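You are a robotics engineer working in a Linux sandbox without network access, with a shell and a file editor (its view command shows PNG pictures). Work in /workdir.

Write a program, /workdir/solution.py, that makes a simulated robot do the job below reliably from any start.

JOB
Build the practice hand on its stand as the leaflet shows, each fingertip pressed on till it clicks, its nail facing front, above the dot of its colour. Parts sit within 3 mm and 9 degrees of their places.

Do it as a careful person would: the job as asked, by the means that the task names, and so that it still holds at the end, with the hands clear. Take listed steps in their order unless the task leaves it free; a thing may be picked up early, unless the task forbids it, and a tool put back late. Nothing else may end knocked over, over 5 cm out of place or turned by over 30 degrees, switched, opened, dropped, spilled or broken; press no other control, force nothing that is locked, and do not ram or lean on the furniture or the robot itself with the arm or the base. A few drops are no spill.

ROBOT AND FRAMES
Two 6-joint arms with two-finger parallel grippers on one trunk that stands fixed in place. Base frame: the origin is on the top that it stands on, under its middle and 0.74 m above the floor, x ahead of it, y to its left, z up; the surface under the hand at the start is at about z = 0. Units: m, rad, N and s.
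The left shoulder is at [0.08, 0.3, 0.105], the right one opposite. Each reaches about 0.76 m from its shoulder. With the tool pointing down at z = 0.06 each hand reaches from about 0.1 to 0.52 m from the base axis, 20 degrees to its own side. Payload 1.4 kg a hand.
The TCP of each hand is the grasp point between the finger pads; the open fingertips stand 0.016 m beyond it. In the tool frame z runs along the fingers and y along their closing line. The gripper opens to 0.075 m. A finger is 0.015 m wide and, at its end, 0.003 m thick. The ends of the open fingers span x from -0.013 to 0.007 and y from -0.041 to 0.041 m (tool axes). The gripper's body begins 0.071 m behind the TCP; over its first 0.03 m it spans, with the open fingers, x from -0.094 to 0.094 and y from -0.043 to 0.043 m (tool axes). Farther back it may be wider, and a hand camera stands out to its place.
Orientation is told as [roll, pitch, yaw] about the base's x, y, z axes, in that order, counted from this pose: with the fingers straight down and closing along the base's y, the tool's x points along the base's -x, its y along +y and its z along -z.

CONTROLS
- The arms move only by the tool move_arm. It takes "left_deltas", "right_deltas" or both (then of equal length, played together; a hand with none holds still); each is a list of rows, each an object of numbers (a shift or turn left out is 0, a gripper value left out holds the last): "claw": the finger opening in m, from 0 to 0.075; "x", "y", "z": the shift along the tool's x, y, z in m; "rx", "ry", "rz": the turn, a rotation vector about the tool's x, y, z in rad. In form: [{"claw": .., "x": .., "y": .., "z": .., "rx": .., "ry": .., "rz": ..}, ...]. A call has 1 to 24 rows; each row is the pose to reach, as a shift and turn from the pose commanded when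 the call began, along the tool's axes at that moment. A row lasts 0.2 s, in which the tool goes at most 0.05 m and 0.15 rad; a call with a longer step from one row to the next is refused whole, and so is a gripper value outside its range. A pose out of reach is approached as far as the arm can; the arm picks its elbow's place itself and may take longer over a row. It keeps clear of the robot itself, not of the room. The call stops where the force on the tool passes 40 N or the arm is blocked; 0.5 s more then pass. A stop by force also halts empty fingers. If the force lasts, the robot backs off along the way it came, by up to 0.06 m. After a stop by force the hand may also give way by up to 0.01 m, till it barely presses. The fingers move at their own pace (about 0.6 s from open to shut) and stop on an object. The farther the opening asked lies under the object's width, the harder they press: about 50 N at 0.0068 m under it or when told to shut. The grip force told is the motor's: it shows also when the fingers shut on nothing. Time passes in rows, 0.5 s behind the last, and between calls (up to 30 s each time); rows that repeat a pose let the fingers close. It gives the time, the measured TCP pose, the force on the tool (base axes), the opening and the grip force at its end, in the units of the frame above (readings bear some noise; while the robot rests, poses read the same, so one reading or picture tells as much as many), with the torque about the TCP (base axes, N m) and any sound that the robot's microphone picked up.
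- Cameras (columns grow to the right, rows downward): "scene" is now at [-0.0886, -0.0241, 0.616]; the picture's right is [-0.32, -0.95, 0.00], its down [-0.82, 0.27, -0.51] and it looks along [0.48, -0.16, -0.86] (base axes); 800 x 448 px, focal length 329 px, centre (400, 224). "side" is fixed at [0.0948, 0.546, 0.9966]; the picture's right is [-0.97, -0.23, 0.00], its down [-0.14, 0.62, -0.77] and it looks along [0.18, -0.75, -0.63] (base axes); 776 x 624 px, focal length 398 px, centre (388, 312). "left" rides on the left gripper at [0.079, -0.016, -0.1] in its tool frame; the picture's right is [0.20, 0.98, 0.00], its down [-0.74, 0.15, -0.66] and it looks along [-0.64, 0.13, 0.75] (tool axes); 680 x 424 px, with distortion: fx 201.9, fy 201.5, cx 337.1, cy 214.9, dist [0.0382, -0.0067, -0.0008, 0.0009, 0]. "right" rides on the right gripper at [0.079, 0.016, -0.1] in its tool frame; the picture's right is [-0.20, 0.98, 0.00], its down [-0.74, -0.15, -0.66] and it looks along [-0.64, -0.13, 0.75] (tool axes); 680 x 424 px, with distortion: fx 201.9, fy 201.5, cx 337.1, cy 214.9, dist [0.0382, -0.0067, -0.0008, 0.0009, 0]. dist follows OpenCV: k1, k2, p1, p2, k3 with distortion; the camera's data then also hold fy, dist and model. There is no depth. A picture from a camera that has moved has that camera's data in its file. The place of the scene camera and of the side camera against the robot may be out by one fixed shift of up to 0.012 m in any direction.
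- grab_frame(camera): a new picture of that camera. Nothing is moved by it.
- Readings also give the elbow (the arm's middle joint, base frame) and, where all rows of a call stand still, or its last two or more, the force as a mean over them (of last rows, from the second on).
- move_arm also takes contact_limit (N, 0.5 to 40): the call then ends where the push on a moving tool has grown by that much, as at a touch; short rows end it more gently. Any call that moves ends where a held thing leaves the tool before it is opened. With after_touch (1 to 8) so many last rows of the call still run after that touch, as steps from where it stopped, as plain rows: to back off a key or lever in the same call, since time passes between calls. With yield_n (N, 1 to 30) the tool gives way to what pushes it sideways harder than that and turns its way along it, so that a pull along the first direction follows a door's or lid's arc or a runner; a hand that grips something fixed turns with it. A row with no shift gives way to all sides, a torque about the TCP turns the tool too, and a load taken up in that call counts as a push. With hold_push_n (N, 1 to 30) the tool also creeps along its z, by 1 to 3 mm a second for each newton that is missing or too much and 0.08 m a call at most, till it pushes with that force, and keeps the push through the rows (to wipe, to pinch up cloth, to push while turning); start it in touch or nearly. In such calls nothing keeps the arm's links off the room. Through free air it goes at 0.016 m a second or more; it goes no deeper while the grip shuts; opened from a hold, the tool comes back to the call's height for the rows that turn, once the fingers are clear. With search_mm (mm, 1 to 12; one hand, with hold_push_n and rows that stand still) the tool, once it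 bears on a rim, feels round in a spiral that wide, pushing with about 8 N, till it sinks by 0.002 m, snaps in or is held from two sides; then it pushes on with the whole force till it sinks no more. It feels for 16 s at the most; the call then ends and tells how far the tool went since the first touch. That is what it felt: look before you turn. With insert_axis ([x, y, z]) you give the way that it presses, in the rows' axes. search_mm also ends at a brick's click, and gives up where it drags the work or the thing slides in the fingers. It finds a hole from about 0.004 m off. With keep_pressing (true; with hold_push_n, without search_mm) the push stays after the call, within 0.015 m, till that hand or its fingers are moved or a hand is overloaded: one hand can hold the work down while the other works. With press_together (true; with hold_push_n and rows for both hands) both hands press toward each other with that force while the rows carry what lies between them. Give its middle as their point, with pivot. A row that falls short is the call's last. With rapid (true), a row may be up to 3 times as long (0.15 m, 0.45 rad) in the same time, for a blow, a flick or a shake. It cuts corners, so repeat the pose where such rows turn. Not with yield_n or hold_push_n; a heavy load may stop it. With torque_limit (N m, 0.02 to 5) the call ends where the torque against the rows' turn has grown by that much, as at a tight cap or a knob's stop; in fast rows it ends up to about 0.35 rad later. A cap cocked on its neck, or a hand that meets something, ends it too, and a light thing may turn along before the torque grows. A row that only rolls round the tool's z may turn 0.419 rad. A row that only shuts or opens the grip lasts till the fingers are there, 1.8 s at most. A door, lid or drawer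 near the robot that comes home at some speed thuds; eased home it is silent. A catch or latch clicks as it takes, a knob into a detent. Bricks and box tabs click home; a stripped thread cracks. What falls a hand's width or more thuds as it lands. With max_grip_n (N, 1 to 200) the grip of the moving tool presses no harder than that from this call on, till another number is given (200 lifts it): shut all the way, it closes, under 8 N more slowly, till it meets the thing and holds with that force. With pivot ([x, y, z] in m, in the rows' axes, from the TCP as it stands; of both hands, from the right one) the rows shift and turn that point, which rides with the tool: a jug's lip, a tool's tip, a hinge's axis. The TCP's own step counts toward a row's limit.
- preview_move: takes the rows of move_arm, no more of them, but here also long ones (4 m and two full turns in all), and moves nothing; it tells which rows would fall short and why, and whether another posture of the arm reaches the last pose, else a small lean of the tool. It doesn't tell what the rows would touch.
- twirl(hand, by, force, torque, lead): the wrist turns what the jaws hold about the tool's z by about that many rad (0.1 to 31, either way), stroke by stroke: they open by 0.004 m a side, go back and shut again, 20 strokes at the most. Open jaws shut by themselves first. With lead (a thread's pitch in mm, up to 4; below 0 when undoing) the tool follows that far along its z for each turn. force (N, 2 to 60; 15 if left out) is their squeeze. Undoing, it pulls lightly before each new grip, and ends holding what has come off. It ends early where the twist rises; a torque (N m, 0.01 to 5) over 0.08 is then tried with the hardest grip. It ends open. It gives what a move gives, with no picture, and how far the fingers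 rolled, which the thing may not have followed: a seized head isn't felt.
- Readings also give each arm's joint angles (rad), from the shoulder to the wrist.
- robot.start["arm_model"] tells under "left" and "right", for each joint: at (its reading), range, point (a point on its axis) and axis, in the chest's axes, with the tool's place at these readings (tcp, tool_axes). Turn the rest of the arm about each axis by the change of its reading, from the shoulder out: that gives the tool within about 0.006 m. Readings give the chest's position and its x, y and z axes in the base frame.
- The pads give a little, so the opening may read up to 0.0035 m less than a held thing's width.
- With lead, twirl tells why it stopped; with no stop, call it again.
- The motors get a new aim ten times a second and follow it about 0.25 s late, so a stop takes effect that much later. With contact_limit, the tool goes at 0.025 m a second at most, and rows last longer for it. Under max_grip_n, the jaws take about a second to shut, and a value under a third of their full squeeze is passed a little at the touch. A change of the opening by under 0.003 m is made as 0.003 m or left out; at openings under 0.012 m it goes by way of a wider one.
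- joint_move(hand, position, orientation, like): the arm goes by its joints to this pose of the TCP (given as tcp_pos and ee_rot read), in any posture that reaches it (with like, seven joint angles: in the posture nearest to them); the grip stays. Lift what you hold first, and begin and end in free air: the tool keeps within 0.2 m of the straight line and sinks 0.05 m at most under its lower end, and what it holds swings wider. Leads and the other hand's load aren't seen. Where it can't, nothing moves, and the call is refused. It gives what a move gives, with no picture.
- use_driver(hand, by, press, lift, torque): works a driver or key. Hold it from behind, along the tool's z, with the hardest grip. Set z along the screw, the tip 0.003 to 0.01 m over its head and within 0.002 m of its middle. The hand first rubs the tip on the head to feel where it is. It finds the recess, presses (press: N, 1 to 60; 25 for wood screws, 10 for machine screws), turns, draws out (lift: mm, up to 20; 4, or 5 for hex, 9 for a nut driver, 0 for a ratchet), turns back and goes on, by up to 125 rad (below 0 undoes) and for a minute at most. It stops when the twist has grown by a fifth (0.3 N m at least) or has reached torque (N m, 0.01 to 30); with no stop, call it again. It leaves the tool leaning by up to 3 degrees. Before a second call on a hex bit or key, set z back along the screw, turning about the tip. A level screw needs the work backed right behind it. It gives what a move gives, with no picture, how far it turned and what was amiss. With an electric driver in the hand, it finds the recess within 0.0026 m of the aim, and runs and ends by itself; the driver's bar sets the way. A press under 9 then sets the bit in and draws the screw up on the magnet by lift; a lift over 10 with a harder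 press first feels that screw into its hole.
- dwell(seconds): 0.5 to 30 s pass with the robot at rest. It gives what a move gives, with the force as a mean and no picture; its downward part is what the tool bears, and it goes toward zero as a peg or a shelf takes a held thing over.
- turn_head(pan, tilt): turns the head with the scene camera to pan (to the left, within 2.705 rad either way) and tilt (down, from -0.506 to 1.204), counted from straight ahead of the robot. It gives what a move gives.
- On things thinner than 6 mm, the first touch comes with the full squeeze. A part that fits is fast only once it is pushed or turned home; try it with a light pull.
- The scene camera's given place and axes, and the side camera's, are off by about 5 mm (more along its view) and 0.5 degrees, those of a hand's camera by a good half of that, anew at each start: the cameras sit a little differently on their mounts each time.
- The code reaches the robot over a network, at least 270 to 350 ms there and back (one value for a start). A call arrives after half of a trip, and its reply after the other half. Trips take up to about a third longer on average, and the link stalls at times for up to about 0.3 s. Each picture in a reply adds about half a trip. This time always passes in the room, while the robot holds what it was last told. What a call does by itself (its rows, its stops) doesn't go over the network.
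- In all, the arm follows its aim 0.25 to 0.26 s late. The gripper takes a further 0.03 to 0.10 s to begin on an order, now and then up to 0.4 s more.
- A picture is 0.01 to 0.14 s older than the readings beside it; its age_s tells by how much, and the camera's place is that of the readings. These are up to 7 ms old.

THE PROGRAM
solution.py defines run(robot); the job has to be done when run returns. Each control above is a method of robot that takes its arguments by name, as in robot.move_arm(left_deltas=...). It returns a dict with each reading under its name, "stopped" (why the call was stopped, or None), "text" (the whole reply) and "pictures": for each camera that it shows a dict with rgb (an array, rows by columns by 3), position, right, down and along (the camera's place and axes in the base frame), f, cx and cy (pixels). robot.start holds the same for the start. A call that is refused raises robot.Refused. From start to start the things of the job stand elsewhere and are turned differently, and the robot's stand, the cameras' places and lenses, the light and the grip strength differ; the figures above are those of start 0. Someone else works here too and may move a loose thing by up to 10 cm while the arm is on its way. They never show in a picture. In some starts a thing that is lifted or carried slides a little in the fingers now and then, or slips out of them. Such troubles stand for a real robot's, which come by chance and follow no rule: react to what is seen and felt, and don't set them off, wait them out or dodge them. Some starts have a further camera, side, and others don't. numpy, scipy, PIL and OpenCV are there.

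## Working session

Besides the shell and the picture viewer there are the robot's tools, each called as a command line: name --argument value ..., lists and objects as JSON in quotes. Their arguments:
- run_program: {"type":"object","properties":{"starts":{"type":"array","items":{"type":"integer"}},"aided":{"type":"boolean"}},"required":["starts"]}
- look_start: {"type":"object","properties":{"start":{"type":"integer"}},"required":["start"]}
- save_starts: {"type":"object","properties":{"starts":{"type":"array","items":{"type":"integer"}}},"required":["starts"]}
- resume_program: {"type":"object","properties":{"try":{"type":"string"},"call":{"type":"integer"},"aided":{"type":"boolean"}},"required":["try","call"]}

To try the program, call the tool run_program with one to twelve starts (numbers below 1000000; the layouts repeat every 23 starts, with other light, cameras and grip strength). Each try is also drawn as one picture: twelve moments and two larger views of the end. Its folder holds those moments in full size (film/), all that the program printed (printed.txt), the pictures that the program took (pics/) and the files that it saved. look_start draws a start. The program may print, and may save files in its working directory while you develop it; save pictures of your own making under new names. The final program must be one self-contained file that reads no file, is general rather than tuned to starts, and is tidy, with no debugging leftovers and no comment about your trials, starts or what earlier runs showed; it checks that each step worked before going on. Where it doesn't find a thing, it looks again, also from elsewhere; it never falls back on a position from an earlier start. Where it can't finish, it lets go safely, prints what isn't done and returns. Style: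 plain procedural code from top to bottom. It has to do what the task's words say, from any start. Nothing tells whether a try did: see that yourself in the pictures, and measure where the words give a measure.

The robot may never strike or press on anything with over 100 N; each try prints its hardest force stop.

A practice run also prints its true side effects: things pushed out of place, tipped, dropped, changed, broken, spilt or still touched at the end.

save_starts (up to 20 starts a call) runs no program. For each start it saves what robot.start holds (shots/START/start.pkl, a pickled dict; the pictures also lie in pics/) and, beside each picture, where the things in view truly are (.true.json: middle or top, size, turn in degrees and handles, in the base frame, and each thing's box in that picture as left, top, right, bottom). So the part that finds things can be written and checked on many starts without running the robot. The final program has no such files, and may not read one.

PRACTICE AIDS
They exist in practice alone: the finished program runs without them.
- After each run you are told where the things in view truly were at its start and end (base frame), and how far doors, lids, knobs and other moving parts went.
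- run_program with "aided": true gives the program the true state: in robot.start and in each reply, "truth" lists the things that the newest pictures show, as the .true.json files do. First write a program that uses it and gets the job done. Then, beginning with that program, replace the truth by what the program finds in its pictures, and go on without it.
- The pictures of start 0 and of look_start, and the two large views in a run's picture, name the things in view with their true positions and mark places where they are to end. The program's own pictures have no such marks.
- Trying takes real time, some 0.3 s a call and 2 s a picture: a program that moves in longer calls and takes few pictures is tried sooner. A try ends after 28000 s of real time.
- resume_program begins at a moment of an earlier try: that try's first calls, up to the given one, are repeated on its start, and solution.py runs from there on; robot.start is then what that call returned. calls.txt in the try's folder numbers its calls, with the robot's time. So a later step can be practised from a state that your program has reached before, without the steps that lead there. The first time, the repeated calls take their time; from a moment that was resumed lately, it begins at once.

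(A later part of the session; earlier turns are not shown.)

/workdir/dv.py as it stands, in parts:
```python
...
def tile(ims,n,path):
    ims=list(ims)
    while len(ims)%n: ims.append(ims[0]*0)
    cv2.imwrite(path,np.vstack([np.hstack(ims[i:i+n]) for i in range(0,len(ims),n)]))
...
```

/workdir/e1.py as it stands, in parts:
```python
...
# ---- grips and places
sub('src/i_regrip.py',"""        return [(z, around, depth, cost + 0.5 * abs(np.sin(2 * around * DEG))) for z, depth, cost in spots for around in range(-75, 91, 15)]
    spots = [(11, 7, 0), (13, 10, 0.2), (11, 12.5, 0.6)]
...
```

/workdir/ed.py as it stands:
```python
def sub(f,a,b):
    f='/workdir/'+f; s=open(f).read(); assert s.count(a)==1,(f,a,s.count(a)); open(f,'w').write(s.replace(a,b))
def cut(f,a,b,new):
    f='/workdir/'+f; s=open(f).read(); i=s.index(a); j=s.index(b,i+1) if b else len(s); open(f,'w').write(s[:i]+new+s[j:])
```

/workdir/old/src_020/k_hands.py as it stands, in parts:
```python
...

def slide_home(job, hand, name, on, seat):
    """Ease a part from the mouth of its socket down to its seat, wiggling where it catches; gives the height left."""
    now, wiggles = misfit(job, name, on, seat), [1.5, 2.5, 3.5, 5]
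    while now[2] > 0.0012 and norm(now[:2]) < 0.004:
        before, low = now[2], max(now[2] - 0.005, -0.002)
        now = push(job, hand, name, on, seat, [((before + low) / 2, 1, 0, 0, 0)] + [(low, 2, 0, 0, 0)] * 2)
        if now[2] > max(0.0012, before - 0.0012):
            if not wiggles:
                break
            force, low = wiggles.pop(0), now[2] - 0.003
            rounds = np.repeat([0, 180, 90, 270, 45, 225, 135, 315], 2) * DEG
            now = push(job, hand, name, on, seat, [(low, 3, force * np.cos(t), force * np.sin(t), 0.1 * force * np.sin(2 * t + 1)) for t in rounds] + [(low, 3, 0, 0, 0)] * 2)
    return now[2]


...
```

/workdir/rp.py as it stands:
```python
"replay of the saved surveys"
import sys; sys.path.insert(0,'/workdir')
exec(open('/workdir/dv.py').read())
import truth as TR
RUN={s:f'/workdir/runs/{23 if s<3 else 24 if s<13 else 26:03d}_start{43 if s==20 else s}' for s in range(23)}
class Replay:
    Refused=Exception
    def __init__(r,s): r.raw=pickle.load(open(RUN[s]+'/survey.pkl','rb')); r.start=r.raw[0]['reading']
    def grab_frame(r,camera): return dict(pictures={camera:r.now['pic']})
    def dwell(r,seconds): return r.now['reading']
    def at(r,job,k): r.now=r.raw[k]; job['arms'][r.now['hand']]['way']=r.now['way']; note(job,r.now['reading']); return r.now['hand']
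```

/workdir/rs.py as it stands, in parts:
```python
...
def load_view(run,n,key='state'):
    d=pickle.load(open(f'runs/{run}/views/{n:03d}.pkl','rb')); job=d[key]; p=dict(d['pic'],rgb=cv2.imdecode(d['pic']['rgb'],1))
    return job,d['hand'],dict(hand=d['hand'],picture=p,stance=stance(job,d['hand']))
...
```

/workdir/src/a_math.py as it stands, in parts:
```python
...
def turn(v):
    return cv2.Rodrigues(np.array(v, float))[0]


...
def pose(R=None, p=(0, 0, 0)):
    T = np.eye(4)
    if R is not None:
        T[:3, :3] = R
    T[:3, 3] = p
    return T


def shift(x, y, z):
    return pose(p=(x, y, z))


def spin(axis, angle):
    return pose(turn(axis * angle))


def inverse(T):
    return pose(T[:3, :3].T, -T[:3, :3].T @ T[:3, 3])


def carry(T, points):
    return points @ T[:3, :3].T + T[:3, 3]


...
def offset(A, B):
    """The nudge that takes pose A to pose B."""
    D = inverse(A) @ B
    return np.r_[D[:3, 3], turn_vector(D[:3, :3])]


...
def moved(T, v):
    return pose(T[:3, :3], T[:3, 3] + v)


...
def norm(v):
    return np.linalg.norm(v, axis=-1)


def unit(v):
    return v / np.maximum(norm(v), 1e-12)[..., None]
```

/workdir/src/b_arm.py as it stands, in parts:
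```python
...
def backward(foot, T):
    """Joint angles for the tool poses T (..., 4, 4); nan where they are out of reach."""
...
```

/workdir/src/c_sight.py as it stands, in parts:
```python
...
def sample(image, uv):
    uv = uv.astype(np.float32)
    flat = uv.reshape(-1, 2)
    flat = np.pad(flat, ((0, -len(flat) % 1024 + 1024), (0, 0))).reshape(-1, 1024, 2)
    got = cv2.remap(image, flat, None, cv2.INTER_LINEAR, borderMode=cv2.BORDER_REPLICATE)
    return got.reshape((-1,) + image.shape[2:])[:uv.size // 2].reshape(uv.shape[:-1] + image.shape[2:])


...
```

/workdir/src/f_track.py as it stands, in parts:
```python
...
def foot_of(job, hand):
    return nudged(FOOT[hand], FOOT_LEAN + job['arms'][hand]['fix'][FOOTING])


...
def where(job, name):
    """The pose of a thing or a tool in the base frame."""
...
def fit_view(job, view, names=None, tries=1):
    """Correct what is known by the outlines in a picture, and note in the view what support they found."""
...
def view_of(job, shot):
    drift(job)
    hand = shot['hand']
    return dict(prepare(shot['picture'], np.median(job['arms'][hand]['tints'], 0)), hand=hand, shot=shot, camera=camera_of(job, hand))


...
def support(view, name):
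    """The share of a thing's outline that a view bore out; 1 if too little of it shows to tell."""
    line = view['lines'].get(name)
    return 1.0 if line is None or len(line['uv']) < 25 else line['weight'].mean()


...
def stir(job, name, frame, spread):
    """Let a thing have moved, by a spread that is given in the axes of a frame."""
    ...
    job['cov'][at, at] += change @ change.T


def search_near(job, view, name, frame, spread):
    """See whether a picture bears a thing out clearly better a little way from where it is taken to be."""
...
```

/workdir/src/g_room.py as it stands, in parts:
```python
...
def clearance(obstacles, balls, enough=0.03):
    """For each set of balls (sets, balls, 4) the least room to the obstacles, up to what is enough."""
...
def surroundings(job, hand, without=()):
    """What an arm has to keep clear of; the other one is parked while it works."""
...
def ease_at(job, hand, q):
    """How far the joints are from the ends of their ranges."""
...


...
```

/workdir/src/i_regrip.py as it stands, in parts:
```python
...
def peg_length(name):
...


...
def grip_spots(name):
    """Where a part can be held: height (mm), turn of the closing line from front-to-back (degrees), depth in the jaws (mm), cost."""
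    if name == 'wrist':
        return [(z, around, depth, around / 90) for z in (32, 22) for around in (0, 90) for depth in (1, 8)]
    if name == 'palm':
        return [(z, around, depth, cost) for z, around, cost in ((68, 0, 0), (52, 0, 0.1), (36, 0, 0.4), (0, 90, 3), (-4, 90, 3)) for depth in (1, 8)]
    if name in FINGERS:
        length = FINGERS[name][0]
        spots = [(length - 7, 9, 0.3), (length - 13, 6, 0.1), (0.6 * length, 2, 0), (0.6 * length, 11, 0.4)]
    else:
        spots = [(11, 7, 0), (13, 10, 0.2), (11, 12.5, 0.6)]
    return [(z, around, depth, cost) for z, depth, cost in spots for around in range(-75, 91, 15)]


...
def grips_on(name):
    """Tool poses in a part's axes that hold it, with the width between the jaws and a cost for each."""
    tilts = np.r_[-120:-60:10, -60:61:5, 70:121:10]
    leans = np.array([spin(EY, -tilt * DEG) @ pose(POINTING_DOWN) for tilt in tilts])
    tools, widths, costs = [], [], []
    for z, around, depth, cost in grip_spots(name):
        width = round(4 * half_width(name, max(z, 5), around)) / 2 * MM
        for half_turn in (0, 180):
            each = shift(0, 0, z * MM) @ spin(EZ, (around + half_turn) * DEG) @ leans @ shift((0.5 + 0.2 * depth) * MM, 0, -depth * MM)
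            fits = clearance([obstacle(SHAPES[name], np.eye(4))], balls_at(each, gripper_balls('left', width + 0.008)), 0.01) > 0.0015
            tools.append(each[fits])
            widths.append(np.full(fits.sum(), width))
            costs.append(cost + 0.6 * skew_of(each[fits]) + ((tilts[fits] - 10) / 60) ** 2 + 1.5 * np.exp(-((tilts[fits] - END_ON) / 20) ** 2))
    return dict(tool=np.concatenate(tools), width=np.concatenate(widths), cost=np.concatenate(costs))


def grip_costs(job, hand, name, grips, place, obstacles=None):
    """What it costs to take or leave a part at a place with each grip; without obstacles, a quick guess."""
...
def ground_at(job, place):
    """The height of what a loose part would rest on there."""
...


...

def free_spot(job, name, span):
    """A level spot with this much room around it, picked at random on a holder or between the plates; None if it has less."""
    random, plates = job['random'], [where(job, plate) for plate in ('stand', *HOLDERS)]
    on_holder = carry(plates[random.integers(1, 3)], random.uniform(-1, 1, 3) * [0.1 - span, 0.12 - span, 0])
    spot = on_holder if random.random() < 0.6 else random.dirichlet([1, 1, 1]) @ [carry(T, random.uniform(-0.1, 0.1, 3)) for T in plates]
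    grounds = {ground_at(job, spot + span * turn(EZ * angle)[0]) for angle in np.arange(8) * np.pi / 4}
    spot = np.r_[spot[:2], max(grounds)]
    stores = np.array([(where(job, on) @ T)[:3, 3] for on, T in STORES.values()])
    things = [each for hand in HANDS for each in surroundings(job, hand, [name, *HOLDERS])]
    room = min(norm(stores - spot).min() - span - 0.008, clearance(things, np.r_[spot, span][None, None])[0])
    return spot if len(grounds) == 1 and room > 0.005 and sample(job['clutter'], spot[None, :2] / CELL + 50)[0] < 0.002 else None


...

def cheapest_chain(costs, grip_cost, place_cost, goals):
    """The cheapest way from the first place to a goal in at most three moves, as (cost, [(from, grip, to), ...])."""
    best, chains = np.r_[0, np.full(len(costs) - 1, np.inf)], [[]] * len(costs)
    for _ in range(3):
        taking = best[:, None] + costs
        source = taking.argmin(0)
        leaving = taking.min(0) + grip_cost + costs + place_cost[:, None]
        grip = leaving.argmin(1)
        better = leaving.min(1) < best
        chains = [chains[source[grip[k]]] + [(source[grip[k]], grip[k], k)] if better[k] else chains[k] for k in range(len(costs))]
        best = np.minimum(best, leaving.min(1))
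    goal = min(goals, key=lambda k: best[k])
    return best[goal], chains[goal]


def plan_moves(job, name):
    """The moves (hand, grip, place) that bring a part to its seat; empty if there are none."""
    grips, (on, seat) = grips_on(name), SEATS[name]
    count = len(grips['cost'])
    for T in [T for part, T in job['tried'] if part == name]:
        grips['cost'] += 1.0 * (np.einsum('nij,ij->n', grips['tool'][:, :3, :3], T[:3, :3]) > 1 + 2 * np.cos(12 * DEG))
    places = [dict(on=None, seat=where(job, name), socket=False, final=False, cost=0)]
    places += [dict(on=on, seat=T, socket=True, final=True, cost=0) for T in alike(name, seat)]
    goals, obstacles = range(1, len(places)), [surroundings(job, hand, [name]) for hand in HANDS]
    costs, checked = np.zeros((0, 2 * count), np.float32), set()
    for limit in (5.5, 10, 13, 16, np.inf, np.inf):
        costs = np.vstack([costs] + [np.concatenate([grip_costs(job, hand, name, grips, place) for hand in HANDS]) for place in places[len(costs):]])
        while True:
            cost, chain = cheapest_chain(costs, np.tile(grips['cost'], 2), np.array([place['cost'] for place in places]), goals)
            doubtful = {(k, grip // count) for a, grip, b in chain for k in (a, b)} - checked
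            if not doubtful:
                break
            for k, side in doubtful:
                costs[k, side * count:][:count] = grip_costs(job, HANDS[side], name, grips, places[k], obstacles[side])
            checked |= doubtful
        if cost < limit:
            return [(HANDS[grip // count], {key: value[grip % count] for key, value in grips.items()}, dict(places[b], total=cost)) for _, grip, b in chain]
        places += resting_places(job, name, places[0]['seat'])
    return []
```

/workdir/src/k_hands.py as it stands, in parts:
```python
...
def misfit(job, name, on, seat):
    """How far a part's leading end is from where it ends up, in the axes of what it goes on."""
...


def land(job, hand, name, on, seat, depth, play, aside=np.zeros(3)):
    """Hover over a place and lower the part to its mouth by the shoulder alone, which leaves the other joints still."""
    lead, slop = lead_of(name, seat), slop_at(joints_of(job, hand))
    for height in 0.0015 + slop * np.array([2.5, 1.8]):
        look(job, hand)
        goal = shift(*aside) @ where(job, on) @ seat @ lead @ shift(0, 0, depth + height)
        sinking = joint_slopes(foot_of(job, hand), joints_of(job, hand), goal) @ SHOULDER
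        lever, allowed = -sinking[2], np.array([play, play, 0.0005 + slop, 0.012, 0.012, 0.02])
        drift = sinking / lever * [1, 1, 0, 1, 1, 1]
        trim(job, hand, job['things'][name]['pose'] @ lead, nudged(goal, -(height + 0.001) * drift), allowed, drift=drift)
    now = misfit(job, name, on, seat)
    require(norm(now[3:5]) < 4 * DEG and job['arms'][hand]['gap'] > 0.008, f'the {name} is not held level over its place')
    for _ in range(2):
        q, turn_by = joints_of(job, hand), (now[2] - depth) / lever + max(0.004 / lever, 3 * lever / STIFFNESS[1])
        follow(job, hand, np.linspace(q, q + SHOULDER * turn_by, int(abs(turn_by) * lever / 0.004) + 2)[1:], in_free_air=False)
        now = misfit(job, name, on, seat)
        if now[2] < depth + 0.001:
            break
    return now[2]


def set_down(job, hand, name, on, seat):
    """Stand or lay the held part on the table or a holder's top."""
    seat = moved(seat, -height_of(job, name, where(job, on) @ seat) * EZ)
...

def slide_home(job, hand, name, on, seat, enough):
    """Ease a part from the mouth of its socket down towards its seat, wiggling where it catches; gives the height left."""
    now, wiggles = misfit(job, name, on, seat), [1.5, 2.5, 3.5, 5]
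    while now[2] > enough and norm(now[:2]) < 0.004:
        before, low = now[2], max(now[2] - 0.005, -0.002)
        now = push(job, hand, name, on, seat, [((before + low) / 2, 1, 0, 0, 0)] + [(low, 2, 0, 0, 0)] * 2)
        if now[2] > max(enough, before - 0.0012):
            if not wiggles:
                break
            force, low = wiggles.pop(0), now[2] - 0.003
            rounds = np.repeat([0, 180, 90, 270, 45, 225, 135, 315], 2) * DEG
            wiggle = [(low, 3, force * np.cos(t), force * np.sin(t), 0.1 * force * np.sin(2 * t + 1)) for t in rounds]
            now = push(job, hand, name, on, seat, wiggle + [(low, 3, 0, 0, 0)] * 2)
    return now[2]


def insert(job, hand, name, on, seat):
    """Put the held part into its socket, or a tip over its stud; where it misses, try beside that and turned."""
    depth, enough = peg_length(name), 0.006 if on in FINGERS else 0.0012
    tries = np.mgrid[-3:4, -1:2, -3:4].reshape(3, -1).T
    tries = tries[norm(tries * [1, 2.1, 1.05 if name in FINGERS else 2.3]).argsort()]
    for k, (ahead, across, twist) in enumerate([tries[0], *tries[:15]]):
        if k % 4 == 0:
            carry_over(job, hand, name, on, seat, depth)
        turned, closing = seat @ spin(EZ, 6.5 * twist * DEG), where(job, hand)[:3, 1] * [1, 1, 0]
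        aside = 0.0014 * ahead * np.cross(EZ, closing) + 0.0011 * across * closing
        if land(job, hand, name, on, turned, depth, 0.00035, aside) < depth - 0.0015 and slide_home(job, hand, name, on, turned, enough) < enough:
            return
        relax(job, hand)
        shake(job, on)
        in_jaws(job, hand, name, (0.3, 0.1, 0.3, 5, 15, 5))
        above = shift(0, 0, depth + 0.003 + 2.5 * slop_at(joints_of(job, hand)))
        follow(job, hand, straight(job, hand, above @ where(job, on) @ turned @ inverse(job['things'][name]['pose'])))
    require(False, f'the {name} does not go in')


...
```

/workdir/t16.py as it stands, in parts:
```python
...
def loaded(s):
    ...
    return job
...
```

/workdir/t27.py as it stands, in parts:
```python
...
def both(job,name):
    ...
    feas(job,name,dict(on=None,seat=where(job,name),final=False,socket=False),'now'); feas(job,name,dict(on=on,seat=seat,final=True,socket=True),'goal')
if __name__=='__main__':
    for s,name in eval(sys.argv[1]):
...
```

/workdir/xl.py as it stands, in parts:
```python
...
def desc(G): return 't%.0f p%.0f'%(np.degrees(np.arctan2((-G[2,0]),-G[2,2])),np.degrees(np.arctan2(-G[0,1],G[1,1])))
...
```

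View /workdir/v/a.png

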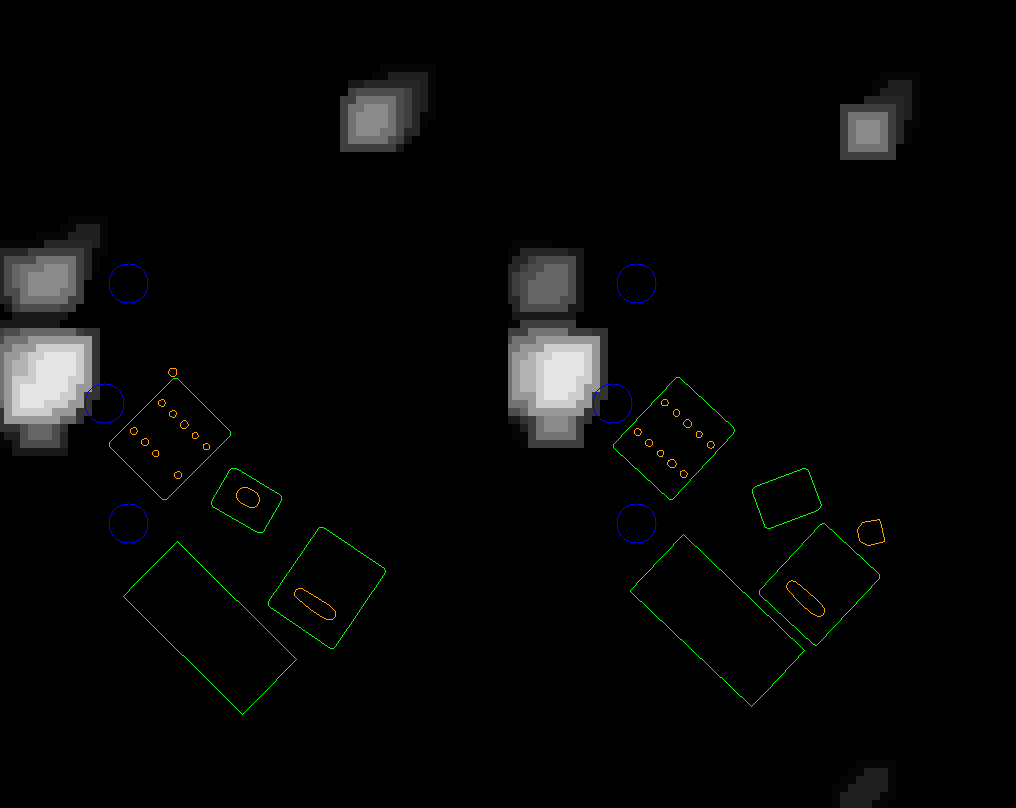

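```bash
cd /workdir && cat > e2.py <<'EOF'
from ed import *
sub('src/i_regrip.py',"[(z, around, depth, around / 90) for z in (32, 22) for around in (0, 90) for depth in (1, 8)]","[(z, around, depth, 0.5 * (around > 0) + 0.5 * (around % 90 > 0)) for z in (32, 22) for around in (0, 60, 75, 90, 105, 120) for depth in (1, 8)]")
cut('src/i_regrip.py','def free_spot','def cheapest_chain','''def free_spots(job, name, base, span):
    """Random spots on the holders and between the plates that are level within one radius and free within another."""
    random, plates = job['random'], [where(job, plate) for plate in ('stand', *HOLDERS)]
    spots = [carry(T, random.uniform(-1, 1, (15, 3)) * [0.1 - base, 0.12 - base, 0]) for T in plates[1:]]
    spots += [random.dirichlet([0.7] * 9, 20) @ np.vstack([carry(T, random.uniform(-0.15, 0.15, (3, 3))) for T in plates])]
    stores = np.array([(where(job, on) @ T)[:3, 3] for on, T in STORES.values()])
    things = [each for hand in HANDS for each in surroundings(job, hand, [name, *HOLDERS])]
    for spot in np.vstack(spots):
        grounds = {ground_at(job, spot + base * turn(EZ * angle)[0]) for angle in np.arange(8) * np.pi / 4}
        spot = np.r_[spot[:2], max(grounds)]
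        room = min(norm(stores - spot).min() - base - 0.008, clearance(things, np.r_[spot, span][None, None])[0])
        if len(grounds) == 1 and room > 0.005 and sample(job['clutter'], spot[None, :2] / CELL + 50)[0] < 0.002:
            yield spot


def resting_places(job, name, rested):
    """Some places where a part can be left to be taken anew: in its socket on the holder, standing, or lying as it once rested."""
    places = [dict(on=STORES[name][0], seat=STORES[name][1] @ spin(EZ, half), socket=True, cost=3) for half in (0, np.pi) if name not in TIPS]
    attitudes = [(np.eye(3), 2 if name in TIPS else 6 if name in FINGERS else 4 if name == 'palm' else 2.5)]
    attitudes += [(rested[:3, :3], 2.5)] * int(abs(rested[2, 2]) < 0.2)
    for R, cost in attitudes:
        outline = SHAPES[name]['hull'] @ R.T
        low = outline[outline[:, 2] < outline[:, 2].min() + 0.015]
        middle = np.r_[low[:, :2].min(0) / 2 + low[:, :2].max(0) / 2, low[:, 2].min()]
        for spot in free_spots(job, name, *(norm((points - middle)[:, :2]).max() + 0.008 for points in (low, outline))):
            seats = [shift(*spot) @ spin(EZ, yaw) @ pose(R, -middle) for yaw in (np.arange(3) + job['random'].random()) * 120 * DEG]
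            places += [dict(on=None, seat=seat, socket=False, cost=cost + 0.5 * (spot[2] == 0)) for seat in seats]
    return [dict(place, final=False) for place in places]


''')
EOF
python3 e2.py; export OMP_NUM_THREADS=1 OPENBLAS_NUM_THREADS=1; python3 t27.py '[(15,"palm"),(16,"wrist")]';  (python3 t16.py '[15,16,12,18]' > o1 2>&1 &  python3 t16.py '[1,17,22]' > o2 2>&1; wait); cat o1 o2
```

```text
palm [ 0.539 -0.508  0.024]
   now left False 0 {}
   now left True 0 {}
   now right False 52 {'p180': (25, 80)}
   now right True 50 {'p180': (25, 70)}
   goal left False 31 {'p-0': (50, 100)}
   goal left True 22 {'p-0': (50, 90)}
   goal right False 88 {'p-0': (0, 90)}
   goal right True 84 {'p-0': (0, 90)}
[41, 29, 32]
wrist [ 0.633 -0.325  0.02 ]
   now left False 0 {}
   now left True 0 {}
   now right False 3 {'p60': (120, 120)}
   now right True 0 {}
   goal left False 38 {'p75': (55, 60), 'p90': (50, 60), 'p105': (50, 60), 'p120': (50, 60)}
   goal left True 38 {'p75': (55, 60), 'p90': (50, 60), 'p105': (50, 60), 'p120': (50, 60)}
   goal right False 652 {'p180': (-5, 60), 'p60': (-60, 20), 'p-120': (-20, 60), 'p75': (-50, 40), 'p-105': (-45, 50), 'p90': (-30, 60), 'p-90': (-60, 30), 'p105': (-15, 60), 'p-75': (-60, 10), 'p120': (-10, 60)}
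   goal right True 638 {'p180': (-5, 60), 'p60': (-50, 20), 'p-120': (-20, 60), 'p75': (-50, 40), 'p-105': (-45, 50), 'p90': (-30, 60), 'p-90': (-60, 30), 'p105': (-15, 60), 'p-75': (-55, 10), 'p120': (-10, 60)}
[50, 35, 56]
15 18s
   palm: R t30 p180 Nup > R t10 p180 Nup > R t25 p-0 SEAT 11.3 1s
   blue tip: R t25 p15 SEAT 5.4 2s
   yellow tip: R t5 p-90 Nup > R t40 p-0 SEAT 6.1 3s
16 19s
   wrist (loose 94): NONE 4s
   teal tip: R t5 p-90 Nup > R t30 p180 SEAT 5.2 2s
   pink tip: R t25 p-165 SEAT 5.2 1s
12 16s
   palm: NONE 2s
   yellow tip: R t35 p-0 SEAT 3.2 1s
18 15s
   palm: R t55 p180 Nup > R t10 p180 Nup > R t20 p-0 SEAT 12.0 1s
   red tip (loose 88): L t100 p-90 SEAT 6.2 2s
1 48s
   thumb (loose 88): R t90 p105 Nlie > L t55 p90 Nup > R t25 p180 SEAT 16.2 30s
   teal tip: R t-0 p-15 Nup > R t25 p90 SEAT 6.1 3s
   pink tip: R t-0 p180 Nup > R t30 p90 SEAT 5.9 2s
17 51s
   thumb (loose 89): L t-60 p-105 Nlie > R t60 p75 Nup > R t20 p-0 SEAT 17.8 33s
   blue tip (loose 82): R t-90 p105 Nlie > R t50 p-90 SEAT 15.2 7s
   teal tip: R t25 p-165 SEAT 5.6 1s
   pink tip: R t45 p-90 SEAT 3.7 1s
   yellow tip (loose 92): R t70 p-90 SEAT 4.8 0s
22 37s
   teal tip (loose 92): L t90 p-105 Nlie > R t50 p-90 Nup > R t25 p180 SEAT 16.2 23s
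   pink tip: R t5 p-90 Nup > R t25 p180 SEAT 5.1 2s
```

```bash
cd /workdir && cat > t31.py <<'EOF'
exec(open('/workdir/rs.py').read())
job=loaded(16); T=where(job,'wrist'); print(T); print([ (t['centre'],t['yaw'],t['tilt']) for t in TR.things(16) if 'wrist' in t['name']])
c=carry(T,np.array([0,0,.025])); foot=foot_of(job,'right'); out=unit((c-foot[:3,3])*[1,1,0]); print('out',out,'in part axes',T[:3,:3].T@out, norm((c-foot[:3,3])[:2]))
for lean in range(10,75,5):
    row=[]
    for side in (-30,-15,0,15,30):
        z=turn(EZ*np.arctan2(out[1],out[0]))@turn(EX*side*DEG)@turn(-EY*lean*DEG)@POINTING_DOWN
        Ts=np.array([pose(z@turn(EZ*r*DEG),c) for r in range(-180,180,10)])
        e=ease_at(job,'right',backward(foot,Ts)); ok=np.arange(-180,180,10)[e>.05]
        row.append((ok.min(),ok.max()) if len(ok) else None)
    print(lean,[None if r is None else (int(r[0]),int(r[1])) for r in row])
EOF
export OMP_NUM_THREADS=1 OPENBLAS_NUM_THREADS=1; python3 t31.py; ls shots/16 shots/16/pics
```

```text
[[ 0.22  -0.064  0.973  0.633]
 [-0.975 -0.061  0.216 -0.325]
 [ 0.046 -0.996 -0.076  0.02 ]
 [ 0.     0.     0.     1.   ]]
[([0.637, -0.324, 0.019], 103.0, 95)]
out [ 0.999 -0.036  0.   ] in part axes [ 0.255 -0.062  0.965] 0.592586701095425
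10 [None, None, None, None, None]
15 [None, None, None, None, None]
20 [(-110, 120), (-110, 110), (-120, 110), (-120, 110), (-120, 110)]
25 [(-110, 120), (-110, 120), (-120, 110), (-120, 110), (-120, 110)]
30 [(-110, 120), (-110, 120), (-120, 110), (-120, 110), (-120, 100)]
35 [(-100, 120), (-110, 120), (-120, 110), (-120, 110), (-130, 100)]
40 [(-100, 130), (-110, 120), (-110, 110), (-120, 110), (-130, 100)]
45 [(-100, 130), (-110, 120), (-110, 110), (-120, 100), (-130, 100)]
50 [(-90, 130), (-110, 120), (-110, 110), (-120, 100), (-130, 90)]
55 [(-90, 130), (-100, 120), (-110, 110), (-120, 100), (-140, 90)]
60 [(-90, 140), (-100, 120), (-110, 110), (-130, 100), (-140, 90)]
65 [(-90, 140), (-100, 120), (-110, 110), (-130, 100), (-140, 90)]
70 [(-90, 140), (-100, 120), (-110, 110), (-130, 100), (-140, 80)]
shots/16:
pics
start.pkl

shots/16/pics:
000_left.json
000_left.png
000_left.true.json
000_right.json
000_right.png
000_right.true.json
000_scene.json
000_scene.png
000_scene.true.json
000_side.json
000_side.png
000_side.true.json
```

```bash
cd /workdir && cat > e2.py <<'EOF'
from ed import *
sub('src/i_regrip.py',"np.r_[-120:-60:10, -60:61:5, 70:121:10]","np.r_[-130:-60:10, -60:61:5, 70:131:10]")
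sub('src/i_regrip.py',"(np.arange(3) + job['random'].random()) * 120 * DEG","(np.arange(6) + job['random'].random()) * 60 * DEG")
sub('src/i_regrip.py',"(5.5, 10, 13, 16, np.inf, np.inf)","(5.5, 10, 13, 16, 19, np.inf, np.inf, np.inf)")
sub('src/i_regrip.py',"best, chains = np.r_[0, np.full(len(costs) - 1, np.inf)], [[]] * len(costs)","best, chains = np.float32([0] + [np.inf] * (len(costs) - 1)), [[]] * len(costs)")
sub('src/i_regrip.py',"np.tile(grips['cost'], 2), np.array([place['cost'] for place in places]), goals)","np.float32(np.tile(grips['cost'], 2)), np.float32([place['cost'] for place in places]), goals)")
EOF
python3 e2.py; cat > t32.py <<'EOF'
"simulated slides on saved views"
exec(open('/workdir/rs.py').read())
rng=np.random.default_rng(int(sys.argv[2])); rows=[]
for run in eval(sys.argv[1]):
    L=[l.split() for l in open(f'runs/{run}/log.txt') if l.startswith('  look')]
    ns=[int(w[1]) for w in L if w[2] in('lift?','carry_over?') and '|' in w]
    for n in ns[int(sys.argv[2])::3]:
        job0,h,shot=load_view(run,n,'pre'); name=job0['arms'][h]['holds']
        if job0['arms'][h]['gap']<.008: continue
        def do(d):
            job=deepcopy(job0); arm=job['arms'][h]; th=job['things'][name]
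            th['pose']=pose(turn(d[3:]),d[:3])@th['pose']
            v=view_of(job,shot); fit_view(job,v); s0=support(v,name); f=False
            if s0<max(.35,.87*arm['support']):
                f=search_near(job,v,name,where(job,h),SLIDE)
                if f: v=view_of(job,shot); fit_view(job,v)
            return job['things'][name]['pose'],f,s0,support(v,name)
        P,f0,s0,_=do(np.zeros(6)); up=where(job0,h)[2,:3]*[1,0,1]; lead=shift(0,0,0 if name in TIPS else -peg_length(name))
        out='%s %3d %-13s s%.0f/%.0f %s|'%(run[4:],n,name,100*s0,100*job0['arms'][h]['support'],'FALSE' if f0 else '')
        for d in (np.r_[unit(up)*.002,0,0,0],np.r_[unit(up)*.005,0,0,0],np.r_[unit(up)*.003,0,rng.choice([-1,1])*.08,0],np.r_[rng.choice([-1,1])*.003,0,0,0,0,0]):
            Q,f,s,s2=do(d); e=offset(P@lead,Q@lead)
            out+=' %s%.0f %.1f %.1f %.1f |'%('*' if f else ' ',100*s,norm(e[:2])*1e3,e[2]*1e3,norm(e[3:5])/DEG)
        print(out,flush=True)
EOF
export OMP_NUM_THREADS=1 OPENBLAS_NUM_THREADS=1; (timeout 550 python3 t32.py '["035_start10","034_start3"]' 0 > o1 2>&1 & timeout 550 python3 t32.py '["035_start9","035_start6"]' 1 > o2 2>&1; wait); cat o1 o2
```

```text
start10   5 wrist         s80/80 |  69 0.7 0.8 0.4 | *30 0.4 0.3 0.2 | *55 0.4 0.3 0.2 |  64 1.7 -0.6 3.2 |
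start10  15 palm          s70/63 |  58 0.1 0.7 0.2 | *33 0.3 0.3 0.1 | *39 0.2 0.3 0.2 | *38 0.2 0.3 0.2 |
start10  26 thumb         s50/47 |  47 1.0 1.4 0.9 | *22 0.5 0.4 0.1 | *19 0.3 0.2 0.2 |  39 0.6 -0.3 2.3 |
start10  36 little finger s44/49 | *25 0.7 0.6 1.3 | *18 0.8 0.7 1.5 | *17 0.5 0.4 3.8 | *18 0.4 0.1 0.2 |
start10  46 ring finger   s54/57 |  45 1.3 1.6 1.2 | *28 0.2 0.0 0.2 | *27 0.3 -0.1 0.1 | *31 0.1 0.5 0.8 |
start10  56 index finger  s51/100 |  33 0.2 1.5 0.4 |  100 0.2 4.5 0.2 |  100 3.7 3.0 4.4 |  32 2.7 -1.2 0.1 |
start10  66 long finger   s58/64 |  49 0.7 1.5 0.4 | *36 0.5 0.5 0.5 |  49 4.4 2.6 3.8 |  44 1.9 -1.6 0.5 |
start10  76 red tip       s53/42 |  51 0.9 1.2 0.9 | *17 0.9 0.7 0.3 |  48 2.3 1.9 4.9 | *26 1.0 1.0 0.7 |
start10  87 blue tip      s56/56 |  46 0.8 1.4 0.8 | *6 1.1 1.3 0.5 |  38 2.2 2.3 5.0 | *18 0.5 0.5 0.5 |
start10  96 blue tip      s56/47 | *25 0.4 0.4 3.0 | *1 0.4 0.4 3.1 | *11 1.3 0.4 0.5 | *15 0.7 0.5 3.9 |
start10 107 blue tip      s54/57 |  52 0.7 0.6 0.9 | *0 0.5 0.2 0.2 | *3 0.0 0.3 2.9 | *22 0.3 0.1 0.6 |
start10 122 teal tip      s40/38 |  33 0.4 2.0 0.6 | *18 5.4 1.0 2.6 | *27 6.1 0.7 6.3 |  28 2.4 2.0 0.2 |
start10 145 pink tip      s45/69 | *30 3.4 0.3 1.0 | *1 3.8 0.2 1.1 | *3 2.3 0.4 2.7 | *23 3.3 0.2 1.2 |
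start10 148 pink tip      s50/54 |  33 0.3 0.8 1.3 | *4 0.4 0.4 2.3 | *20 0.4 0.6 5.1 | *17 0.5 0.3 1.9 |
start10 151 pink tip      s64/65 |  56 1.7 -0.2 0.3 |  41 4.5 -0.3 0.6 |  46 3.9 -0.5 3.0 | *18 0.8 -0.1 0.5 |
start3   5 wrist         s79/82 |  71 0.5 0.7 0.2 | *25 0.3 0.3 0.3 | *47 0.3 0.3 0.2 | *42 0.3 0.2 0.1 |
start3  15 palm          s70/71 |  60 0.3 0.8 0.1 | *30 0.1 0.0 0.0 | *44 0.6 1.0 0.0 | *40 0.1 0.1 0.0 |
start3  25 palm          s71/74 |  63 1.4 1.0 0.8 | *40 0.2 0.3 0.4 | *36 0.3 0.6 0.6 | *44 0.3 0.4 0.4 |
start3  35 thumb         s53/51 |  49 1.5 0.0 0.3 |  38 4.1 -0.0 0.3 |  51 0.0 0.6 4.5 | *23 0.9 0.1 0.9 |
start3  44 thumb         s50/46 |  47 1.7 -0.2 0.3 |  33 4.3 -0.5 0.3 |  42 0.1 0.3 4.1 |  36 1.1 1.8 1.0 |
start3  56 little finger s53/55 |  46 1.2 1.0 1.2 | *21 0.6 0.5 0.4 | *24 0.1 0.3 1.0 | *34 0.0 0.0 0.6 |
start3  66 ring finger   s55/69 |  40 0.5 1.6 0.4 | *33 0.5 0.1 0.3 | *32 0.7 0.6 0.6 | *33 0.4 -0.3 1.5 |
start3  76 index finger  s46/100 | *23 2.5 0.6 0.8 |  100 0.3 4.8 0.3 |  24 3.1 3.0 4.2 |  37 3.0 -1.5 0.3 |
start3  86 long finger   s61/72 |  53 2.1 1.6 1.6 |  44 0.6 5.0 0.6 |  53 4.8 3.0 4.1 |  47 2.5 -1.6 0.2 |
start3  96 red tip       s72/58 |  62 0.9 1.2 1.1 | *8 0.4 0.4 0.6 | *18 0.7 1.0 2.9 | *36 0.3 -0.1 2.3 |
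start3 107 blue tip      s61/49 |  44 0.5 0.9 1.2 | *7 0.6 0.5 3.1 | *31 1.7 0.5 0.3 | *22 0.1 0.2 3.1 |
start3 118 teal tip      s75/69 |  73 1.9 0.2 0.3 |  55 4.7 0.4 0.4 |  68 1.6 0.7 4.5 | *32 0.6 0.1 0.9 |
start3 121 teal tip      s81/75 |  79 0.2 0.1 0.0 | *41 3.9 0.3 3.5 |  72 1.8 0.3 3.4 |  82 1.5 0.0 0.4 |
start3 132 pink tip      s71/75 | *29 1.4 0.6 0.1 | *10 1.7 0.6 1.6 | *15 1.1 0.8 2.7 | *22 1.5 0.6 0.5 |
start3 143 yellow tip    s51/50 |  46 2.1 -0.1 0.5 | *21 0.5 -1.1 3.5 | *38 0.9 -1.1 3.2 | *30 0.8 -0.9 4.5 |
start3 152 yellow tip    s72/63 | *21 1.5 0.0 1.6 | *1 1.9 0.0 2.0 | *29 3.3 0.1 4.7 | *16 1.3 -0.0 1.4 |
start9   6 wrist         s73/71 | *32 0.8 0.8 0.6 | *12 0.6 0.7 0.4 | *15 0.6 0.7 0.4 | *29 0.4 0.6 0.2 |
start9  15 wrist         s47/54 | *13 0.2 0.1 0.7 | *9 0.3 -0.1 0.5 | *10 0.3 -0.1 0.6 | *22 0.1 0.1 0.7 |
start9  26 palm          s56/54 | *33 0.3 -0.1 0.2 | *19 1.1 -0.6 0.7 | *30 0.4 -0.1 0.2 | *16 1.1 -0.6 0.7 |
start9  36 thumb         s43/44 | *24 0.3 0.0 0.6 | *8 0.1 0.1 0.4 | *25 0.1 0.1 0.3 | *18 0.3 -0.0 0.4 |
start9  46 little finger s56/45 |  41 1.3 1.8 1.2 | *26 0.3 -0.1 1.0 | *32 0.7 -0.3 1.2 | *30 0.3 -0.1 0.3 |
start9  56 ring finger   s59/61 |  46 0.6 2.0 0.6 | *37 0.7 -0.6 0.7 |  51 4.7 2.7 4.2 | *41 1.2 -0.9 0.6 |
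start9  66 index finger  s49/48 |  33 0.6 1.8 0.6 | *24 0.0 0.4 0.8 | *24 0.1 0.2 0.6 | *26 0.2 0.5 1.0 |
start9  78 long finger   s56/52 |  51 1.4 2.0 1.0 |  45 0.5 5.1 0.4 |  40 5.6 3.8 4.3 |  44 2.1 1.7 0.4 |
start9  90 red tip       s41/100 | *14 0.1 0.5 4.8 | *10 0.3 0.6 4.6 | *18 0.7 0.4 1.7 | *13 0.1 0.6 5.2 |
start9 107 blue tip      s61/50 | *37 0.7 0.9 2.5 | *1 0.7 1.0 2.8 | *6 0.8 1.2 4.5 | *11 0.1 0.3 1.4 |
start9 118 teal tip      s58/62 | *21 0.8 0.6 0.8 | *2 0.8 0.6 0.9 | *24 0.9 0.3 2.0 | *11 0.7 0.6 1.4 |
start9 129 pink tip      s56/59 | *26 1.0 0.7 0.8 | *2 1.0 0.7 1.0 | *22 1.2 0.5 1.8 | *10 0.9 0.6 1.0 |
start9 140 yellow tip    s68/56 | *38 0.8 0.5 0.2 | *4 0.8 0.5 0.1 | *26 1.1 0.4 1.8 | *24 0.7 0.4 0.3 |
start6   6 wrist         s76/77 | *54 0.3 0.2 0.2 | *22 0.3 0.2 0.2 | *27 0.3 0.3 0.4 | *32 0.2 0.2 0.2 |
start6  16 palm          s65/68 |  54 0.5 1.7 0.5 | *31 0.3 -0.1 0.1 | *40 0.2 -0.4 0.1 | *40 0.3 -0.1 0.1 |
start6  26 palm          s71/67 | *47 1.1 0.3 0.2 | *29 1.0 0.3 0.1 | *34 0.8 0.2 0.2 | *34 0.9 0.3 0.1 |
start6  36 thumb         s43/47 |  30 0.5 1.8 0.0 | *16 1.5 -0.2 2.2 | *25 0.3 -0.2 0.4 | *16 1.7 -0.4 2.1 |
start6  46 little finger s44/45 |  23 0.3 2.1 0.3 | *18 4.7 0.2 8.0 | *19 0.1 0.3 1.4 | *18 4.9 0.4 8.9 |
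start6  56 ring finger   s43/55 |  30 0.5 1.9 0.5 | *19 0.6 0.7 0.9 |  29 3.6 2.9 4.5 | *19 0.2 0.2 0.2 |
start6  66 index finger  s46/51 |  37 0.1 1.9 0.1 | *27 1.6 -0.5 2.6 |  37 3.4 2.8 4.3 |  32 2.1 1.2 0.6 |
start6  76 long finger   s36/51 |  100 0.1 2.0 0.1 |  100 0.1 5.0 0.2 |  100 4.1 3.4 4.6 |  20 2.6 -1.4 0.1 |
start6  86 red tip       s64/61 | *42 0.4 0.4 1.5 | *8 0.6 0.7 1.9 | *10 0.6 0.9 2.8 | *10 0.1 0.1 0.4 |
start6  97 blue tip      s58/57 | *33 0.1 -0.2 0.1 | *4 0.4 0.6 1.3 | *5 0.2 0.3 1.3 | *8 0.3 -0.4 0.4 |
start6 106 blue tip      s44/56 | *10 0.5 0.1 1.3 | *5 0.4 -0.0 0.7 | *7 1.3 0.1 2.4 |  32 1.8 -2.1 0.7 |
start6 117 blue tip      s57/43 | *15 0.6 -0.0 0.3 | *5 0.6 -0.0 0.3 | *15 3.0 0.2 10.0 | *32 0.8 -0.0 0.3 |
start6 134 teal tip      s64/65 | *23 0.6 0.7 1.0 | *6 0.7 0.8 1.2 | *10 0.7 0.9 1.6 | *16 0.6 0.7 1.0 |
start6 143 teal tip      s65/59 | *30 0.1 0.1 3.1 | *11 0.2 0.1 3.0 | *13 0.5 0.1 5.3 | *30 0.1 0.0 3.3 |
start6 161 pink tip      s46/40 |  44 0.1 1.9 0.3 |  36 0.2 4.9 0.3 |  38 1.5 3.6 4.3 | *5 0.3 -0.8 1.1 |
start6 170 pink tip      s67/65 | *18 1.1 -0.1 1.7 | *7 0.4 -0.1 0.3 | *24 1.1 -0.3 5.4 | *12 1.2 -0.1 1.7 |
start6 181 yellow tip    s69/62 | *35 0.4 0.9 1.1 | *7 0.4 1.0 1.1 | *16 0.6 1.5 2.0 | *15 0.4 0.9 1.0 |
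start6 190 yellow tip    s61/58 | *19 1.4 0.1 0.2 | *4 1.6 0.1 0.1 | *3 1.4 0.1 4.9 | *31 1.5 0.1 0.2 |
```

```bash
cd /workdir && cat > e2.py <<'EOF'
from ed import *
sub('src/k_hands.py',"""        if now[2] < depth + 0.001:
            break
    return now[2]
""","""        if now[2] < depth + 0.001:
            return now[2]
    slid = max(now[2] - depth - 0.001, 0)
    job['things'][name]['pose'] = inverse(where(job, hand)) @ moved(where(job, name), -slid * EZ)
    stir(job, name, where(job, hand), np.r_[slid, 0, slid, 0, 0, 0] / 3)
    return now[2]
""")
sub('src/k_hands.py','''which leaves the other joints still."""
    lead, slop''','''which leaves the other joints still.
    Gives the height at which it stops; if that is above the mouth, it has slid down in the jaws."""
    lead, slop''')
sub('src/k_hands.py',"""def slide_home(job, hand, name, on, seat, enough):
    \"\"\"Ease a part from the mouth of its socket down towards its seat, wiggling where it catches; gives the height left.\"\"\"
    now, wiggles = misfit(job, name, on, seat), [1.5, 2.5, 3.5, 5]
""","""def slide_home(job, hand, name, on, seat):
    \"\"\"Ease a part from the mouth of its socket down towards its seat, wiggling where it catches; tells whether it is in.\"\"\"
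    now, wiggles, enough = misfit(job, name, on, seat), [1.5, 2.5, 3.5, 5], 0.006 if on in FINGERS else 0.0012
""")
sub('src/k_hands.py',"""[(low, 3, 0, 0, 0)] * 2)
    return now[2]
""","""[(low, 3, 0, 0, 0)] * 2)
    return now[2] < max(enough, peg_length(name) / 2) and norm(now[:2]) < 0.004
""")
sub('src/k_hands.py',"""    depth, enough = peg_length(name), 0.006 if on in FINGERS else 0.0012
    tries = np.mgrid""","""    depth, tries = peg_length(name), np.mgrid""")
sub('src/k_hands.py',"slide_home(job, hand, name, on, turned, enough) < enough:","slide_home(job, hand, name, on, turned):")
EOF
python3 e2.py; cat > mk.py <<'EOF'
import glob
s=''.join(open(f).read() for f in sorted(glob.glob('/workdir/src/*.py')))
open('/workdir/final.py','w').write(s); compile(s,'final','exec'); print(len(s.split('\n')),'lines')
EOF
python3 mk.py; python3 -m pyflakes final.py 2>&1 | head; cat solution.py; export OMP_NUM_THREADS=1 OPENBLAS_NUM_THREADS=1; python3 t16.py '[16,12]'
```

```text
2139 lines
python3.13: No module named pyflakes
exec(open('/workdir/xl.py').read())
run=logged(run)
16 17s
   wrist (loose 94): R t130 p90 Nlie > R t60 p90 SEAT 10.5 2s
   teal tip: R t5 p-90 Nup > R t30 p180 SEAT 5.2 3s
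   pink tip: R t25 p-165 SEAT 5.2 1s
12 15s
   palm: NONE 3s
   yellow tip: R t35 p-0 SEAT 3.2 1s
```

```bash
cd /workdir && cat > t31.py <<'EOF'
exec(open('/workdir/t27.py').read().split("if __name__")[0])
job=loaded(12); put(job,'wrist',*SEATS['wrist'],IN_SOCKET); both(job,'palm'); name='palm'
print(where(job,'palm')[:2,:2],where(job,'stand')[:2,[0,3]])
grips=grips_on(name); D=[desc(g) for g in grips['tool']]; obs=[surroundings(job,h,[name]) for h in HANDS]
n=0
for pl in resting_places(job,name,where(job,name))+resting_places(job,name,where(job,name)):
    out=[]
    for h,o in zip(HANDS,obs):
        c=grip_costs(job,h,name,grips,pl,o); d={}
        for i in np.flatnonzero(np.isfinite(c)):
            a,b=D[i].split(); d.setdefault(b,set()).add(int(a[1:]))
        out+=[h[0]+k+str((min(v),max(v))) for k,v in d.items()]
    T=where(job,pl['on'])@pl['seat']
    if len(out)>1: print(T[:3,3],'%.0f'%(np.arctan2(T[1,0],T[0,0])/DEG),' '.join(out))
EOF
export OMP_NUM_THREADS=1 OPENBLAS_NUM_THREADS=1; python3 t31.py | head -60
```

```text
palm [ 0.628 -0.494  0.024]
   now left False 0 {}
   now left True 0 {}
   now right False 34 {'p180': (40, 80)}
   now right True 32 {'p180': (40, 70)}
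   goal left False 0 {}
   goal left True 0 {}
   goal right False 81 {'p-0': (5, 90)}
   goal right True 81 {'p-0': (5, 90)}
[[-0.974 -0.228]
 [ 0.228 -0.974]] [[ 0.9    0.425]
 [ 0.436 -0.241]]
[ 0.61  -0.423  0.04 ] 100 rp-0(-80, -60) rp180(70, 80)
[ 0.61  -0.423  0.04 ] -80 rp-0(70, 80) rp180(-80, -60)
```

```bash
cd /workdir && cat > t31.py <<'EOF'
exec(open('/workdir/rs.py').read())
for s in range(23):
    print(s,[(t['name'][:22],t['centre'][:2],t.get('size')) for t in TR.things(s) if t['name'] not in TN and 'leaflet' not in t['name']])
EOF
python3 t31.py
```

```text
0 [('purple t-shirt', [0.449, -0.806], None)]
1 []
2 []
3 [('purple t-shirt', [0.449, -0.806], None)]
4 [('purple t-shirt', [0.449, -0.806], None)]
5 [('purple t-shirt', [0.449, -0.806], None)]
6 [('purple t-shirt', [0.449, -0.806], None)]
7 []
8 []
9 []
10 [('purple t-shirt', [0.449, -0.706], None)]
11 []
12 []
13 [('purple t-shirt', [0.449, -0.806], None)]
14 []
15 []
16 []
17 []
18 []
19 [('purple t-shirt', [0.449, -0.806], None)]
20 []
21 [('wax warmer', [0.521, -0.203], [0.063, 0.039, 0.1])]
22 []
```

View /workdir/shots/12/pics/000_scene.png

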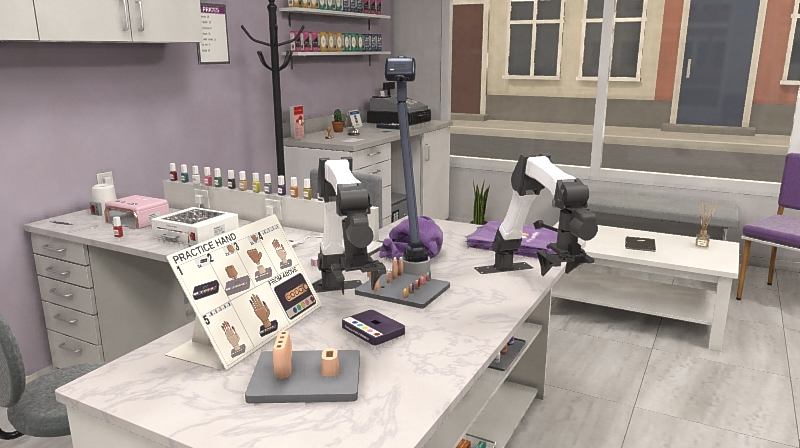

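```bash
cd /workdir && cat > e2.py <<'EOF'
from ed import *
sub('src/i_regrip.py',"""    spots += [random.dirichlet([0.7] * 9, 20) @ np.vstack([carry(T, random.uniform(-0.15, 0.15, (3, 3))) for T in plates])]
""","""    spots += [random.dirichlet([0.4] * 6, 40) @ [T[:3, 3] for T in (*plates, where(job, 'leaflet'), *FOOT.values())]]
""")
sub('src/i_regrip.py',"Random spots on the holders and between the plates that are level within one radius and free within another.","Random spots, on the holders or between what stands on the table, that are level within one radius and free within another.")
EOF
python3 e2.py; export OMP_NUM_THREADS=1 OPENBLAS_NUM_THREADS=1;  (python3 t16.py '[12,15,18,7,14]' > o1 2>&1 &  python3 t16.py '[1,0,13]' > o2 2>&1; wait); cat o1 o2
```

```text
12 13s
   palm: R t45 p180 Nup > R t10 p-0 SEAT 7.1 1s
   yellow tip: R t35 p-0 SEAT 3.2 1s
15 16s
   palm: R t30 p180 Nup > R t-0 p-0 SEAT 6.9 1s
   blue tip: R t25 p15 SEAT 5.4 1s
   yellow tip: R t5 p-90 Nup > R t40 p-0 SEAT 6.1 4s
18 15s
   palm: R t55 p180 Nup > R t25 p180 Nup > R t10 p-0 SEAT 11.9 1s
   red tip (loose 88): L t100 p-90 SEAT 6.2 3s
7 13s
   palm: R t35 p180 Nup > R t10 p-0 SEAT 6.5 1s
14 112s
   palm (loose 0): R t25 p-0 Nup > R t10 p180 SEAT 6.1 1s
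   red tip: R t-25 p-0 SEAT 3.9 1s
   blue tip: R t-25 p-0 SEAT 5.2 1s
   teal tip (loose 91): L t90 p-105 Nlie > R t55 p-90 Nup > R t45 p180 SEAT 16.9 95s
   pink tip: R t5 p-0 Nup > R t25 p90 SEAT 5.9 3s
   yellow tip: R t-0 p-0 Nup > R t30 p90 SEAT 5.9 3s
1 84s
   thumb (loose 88): R t90 p105 Nlie > L t55 p90 Nup > L t20 p180 SEAT 16.0 67s
   teal tip: R t-0 p-0 Nup > R t25 p90 SEAT 5.8 3s
   pink tip: R t-0 p180 Nup > R t30 p90 SEAT 5.9 3s
0 21s
   palm: L t20 p-0 Nup > R t25 p-0 SEAT 5.4 1s
   blue tip: R t10 p-0 Nup > L t50 p180 SEAT 6.4 4s
   teal tip: R t5 p-0 Nup > L t45 p180 SEAT 6.4 3s
   pink tip: R t5 p-0 Nup > L t45 p180 SEAT 5.8 3s
   yellow tip: R t5 p-0 Nup > L t45 p180 SEAT 6.8 3s
13 24s
   thumb (loose 89): R t55 p-165 Nup > R t25 p180 SEAT 9.0 7s
   blue tip: R t45 p-0 SEAT 3.0 1s
   teal tip: R t40 p-0 SEAT 3.1 1s
   yellow tip (loose 89): R t55 p-75 Nup > R t40 p-0 SEAT 11.0 6s
```

```bash
cd /workdir && cat > e2.py <<'EOF'
from ed import *
sub('src/i_regrip.py',"(5.5, 10, 13, 16, 19, np.inf, np.inf, np.inf)","(5.5, 11, 17, np.inf, np.inf, np.inf)")
sub('src/i_regrip.py',"2 if name in TIPS else 6 if name in FINGERS else 4 if name == 'palm' else 2.5","2 if name in TIPS else 2.5 if name == 'wrist' else 6")
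EOF
python3 e2.py; python3 mk.py
```

```text
2139 lines
```

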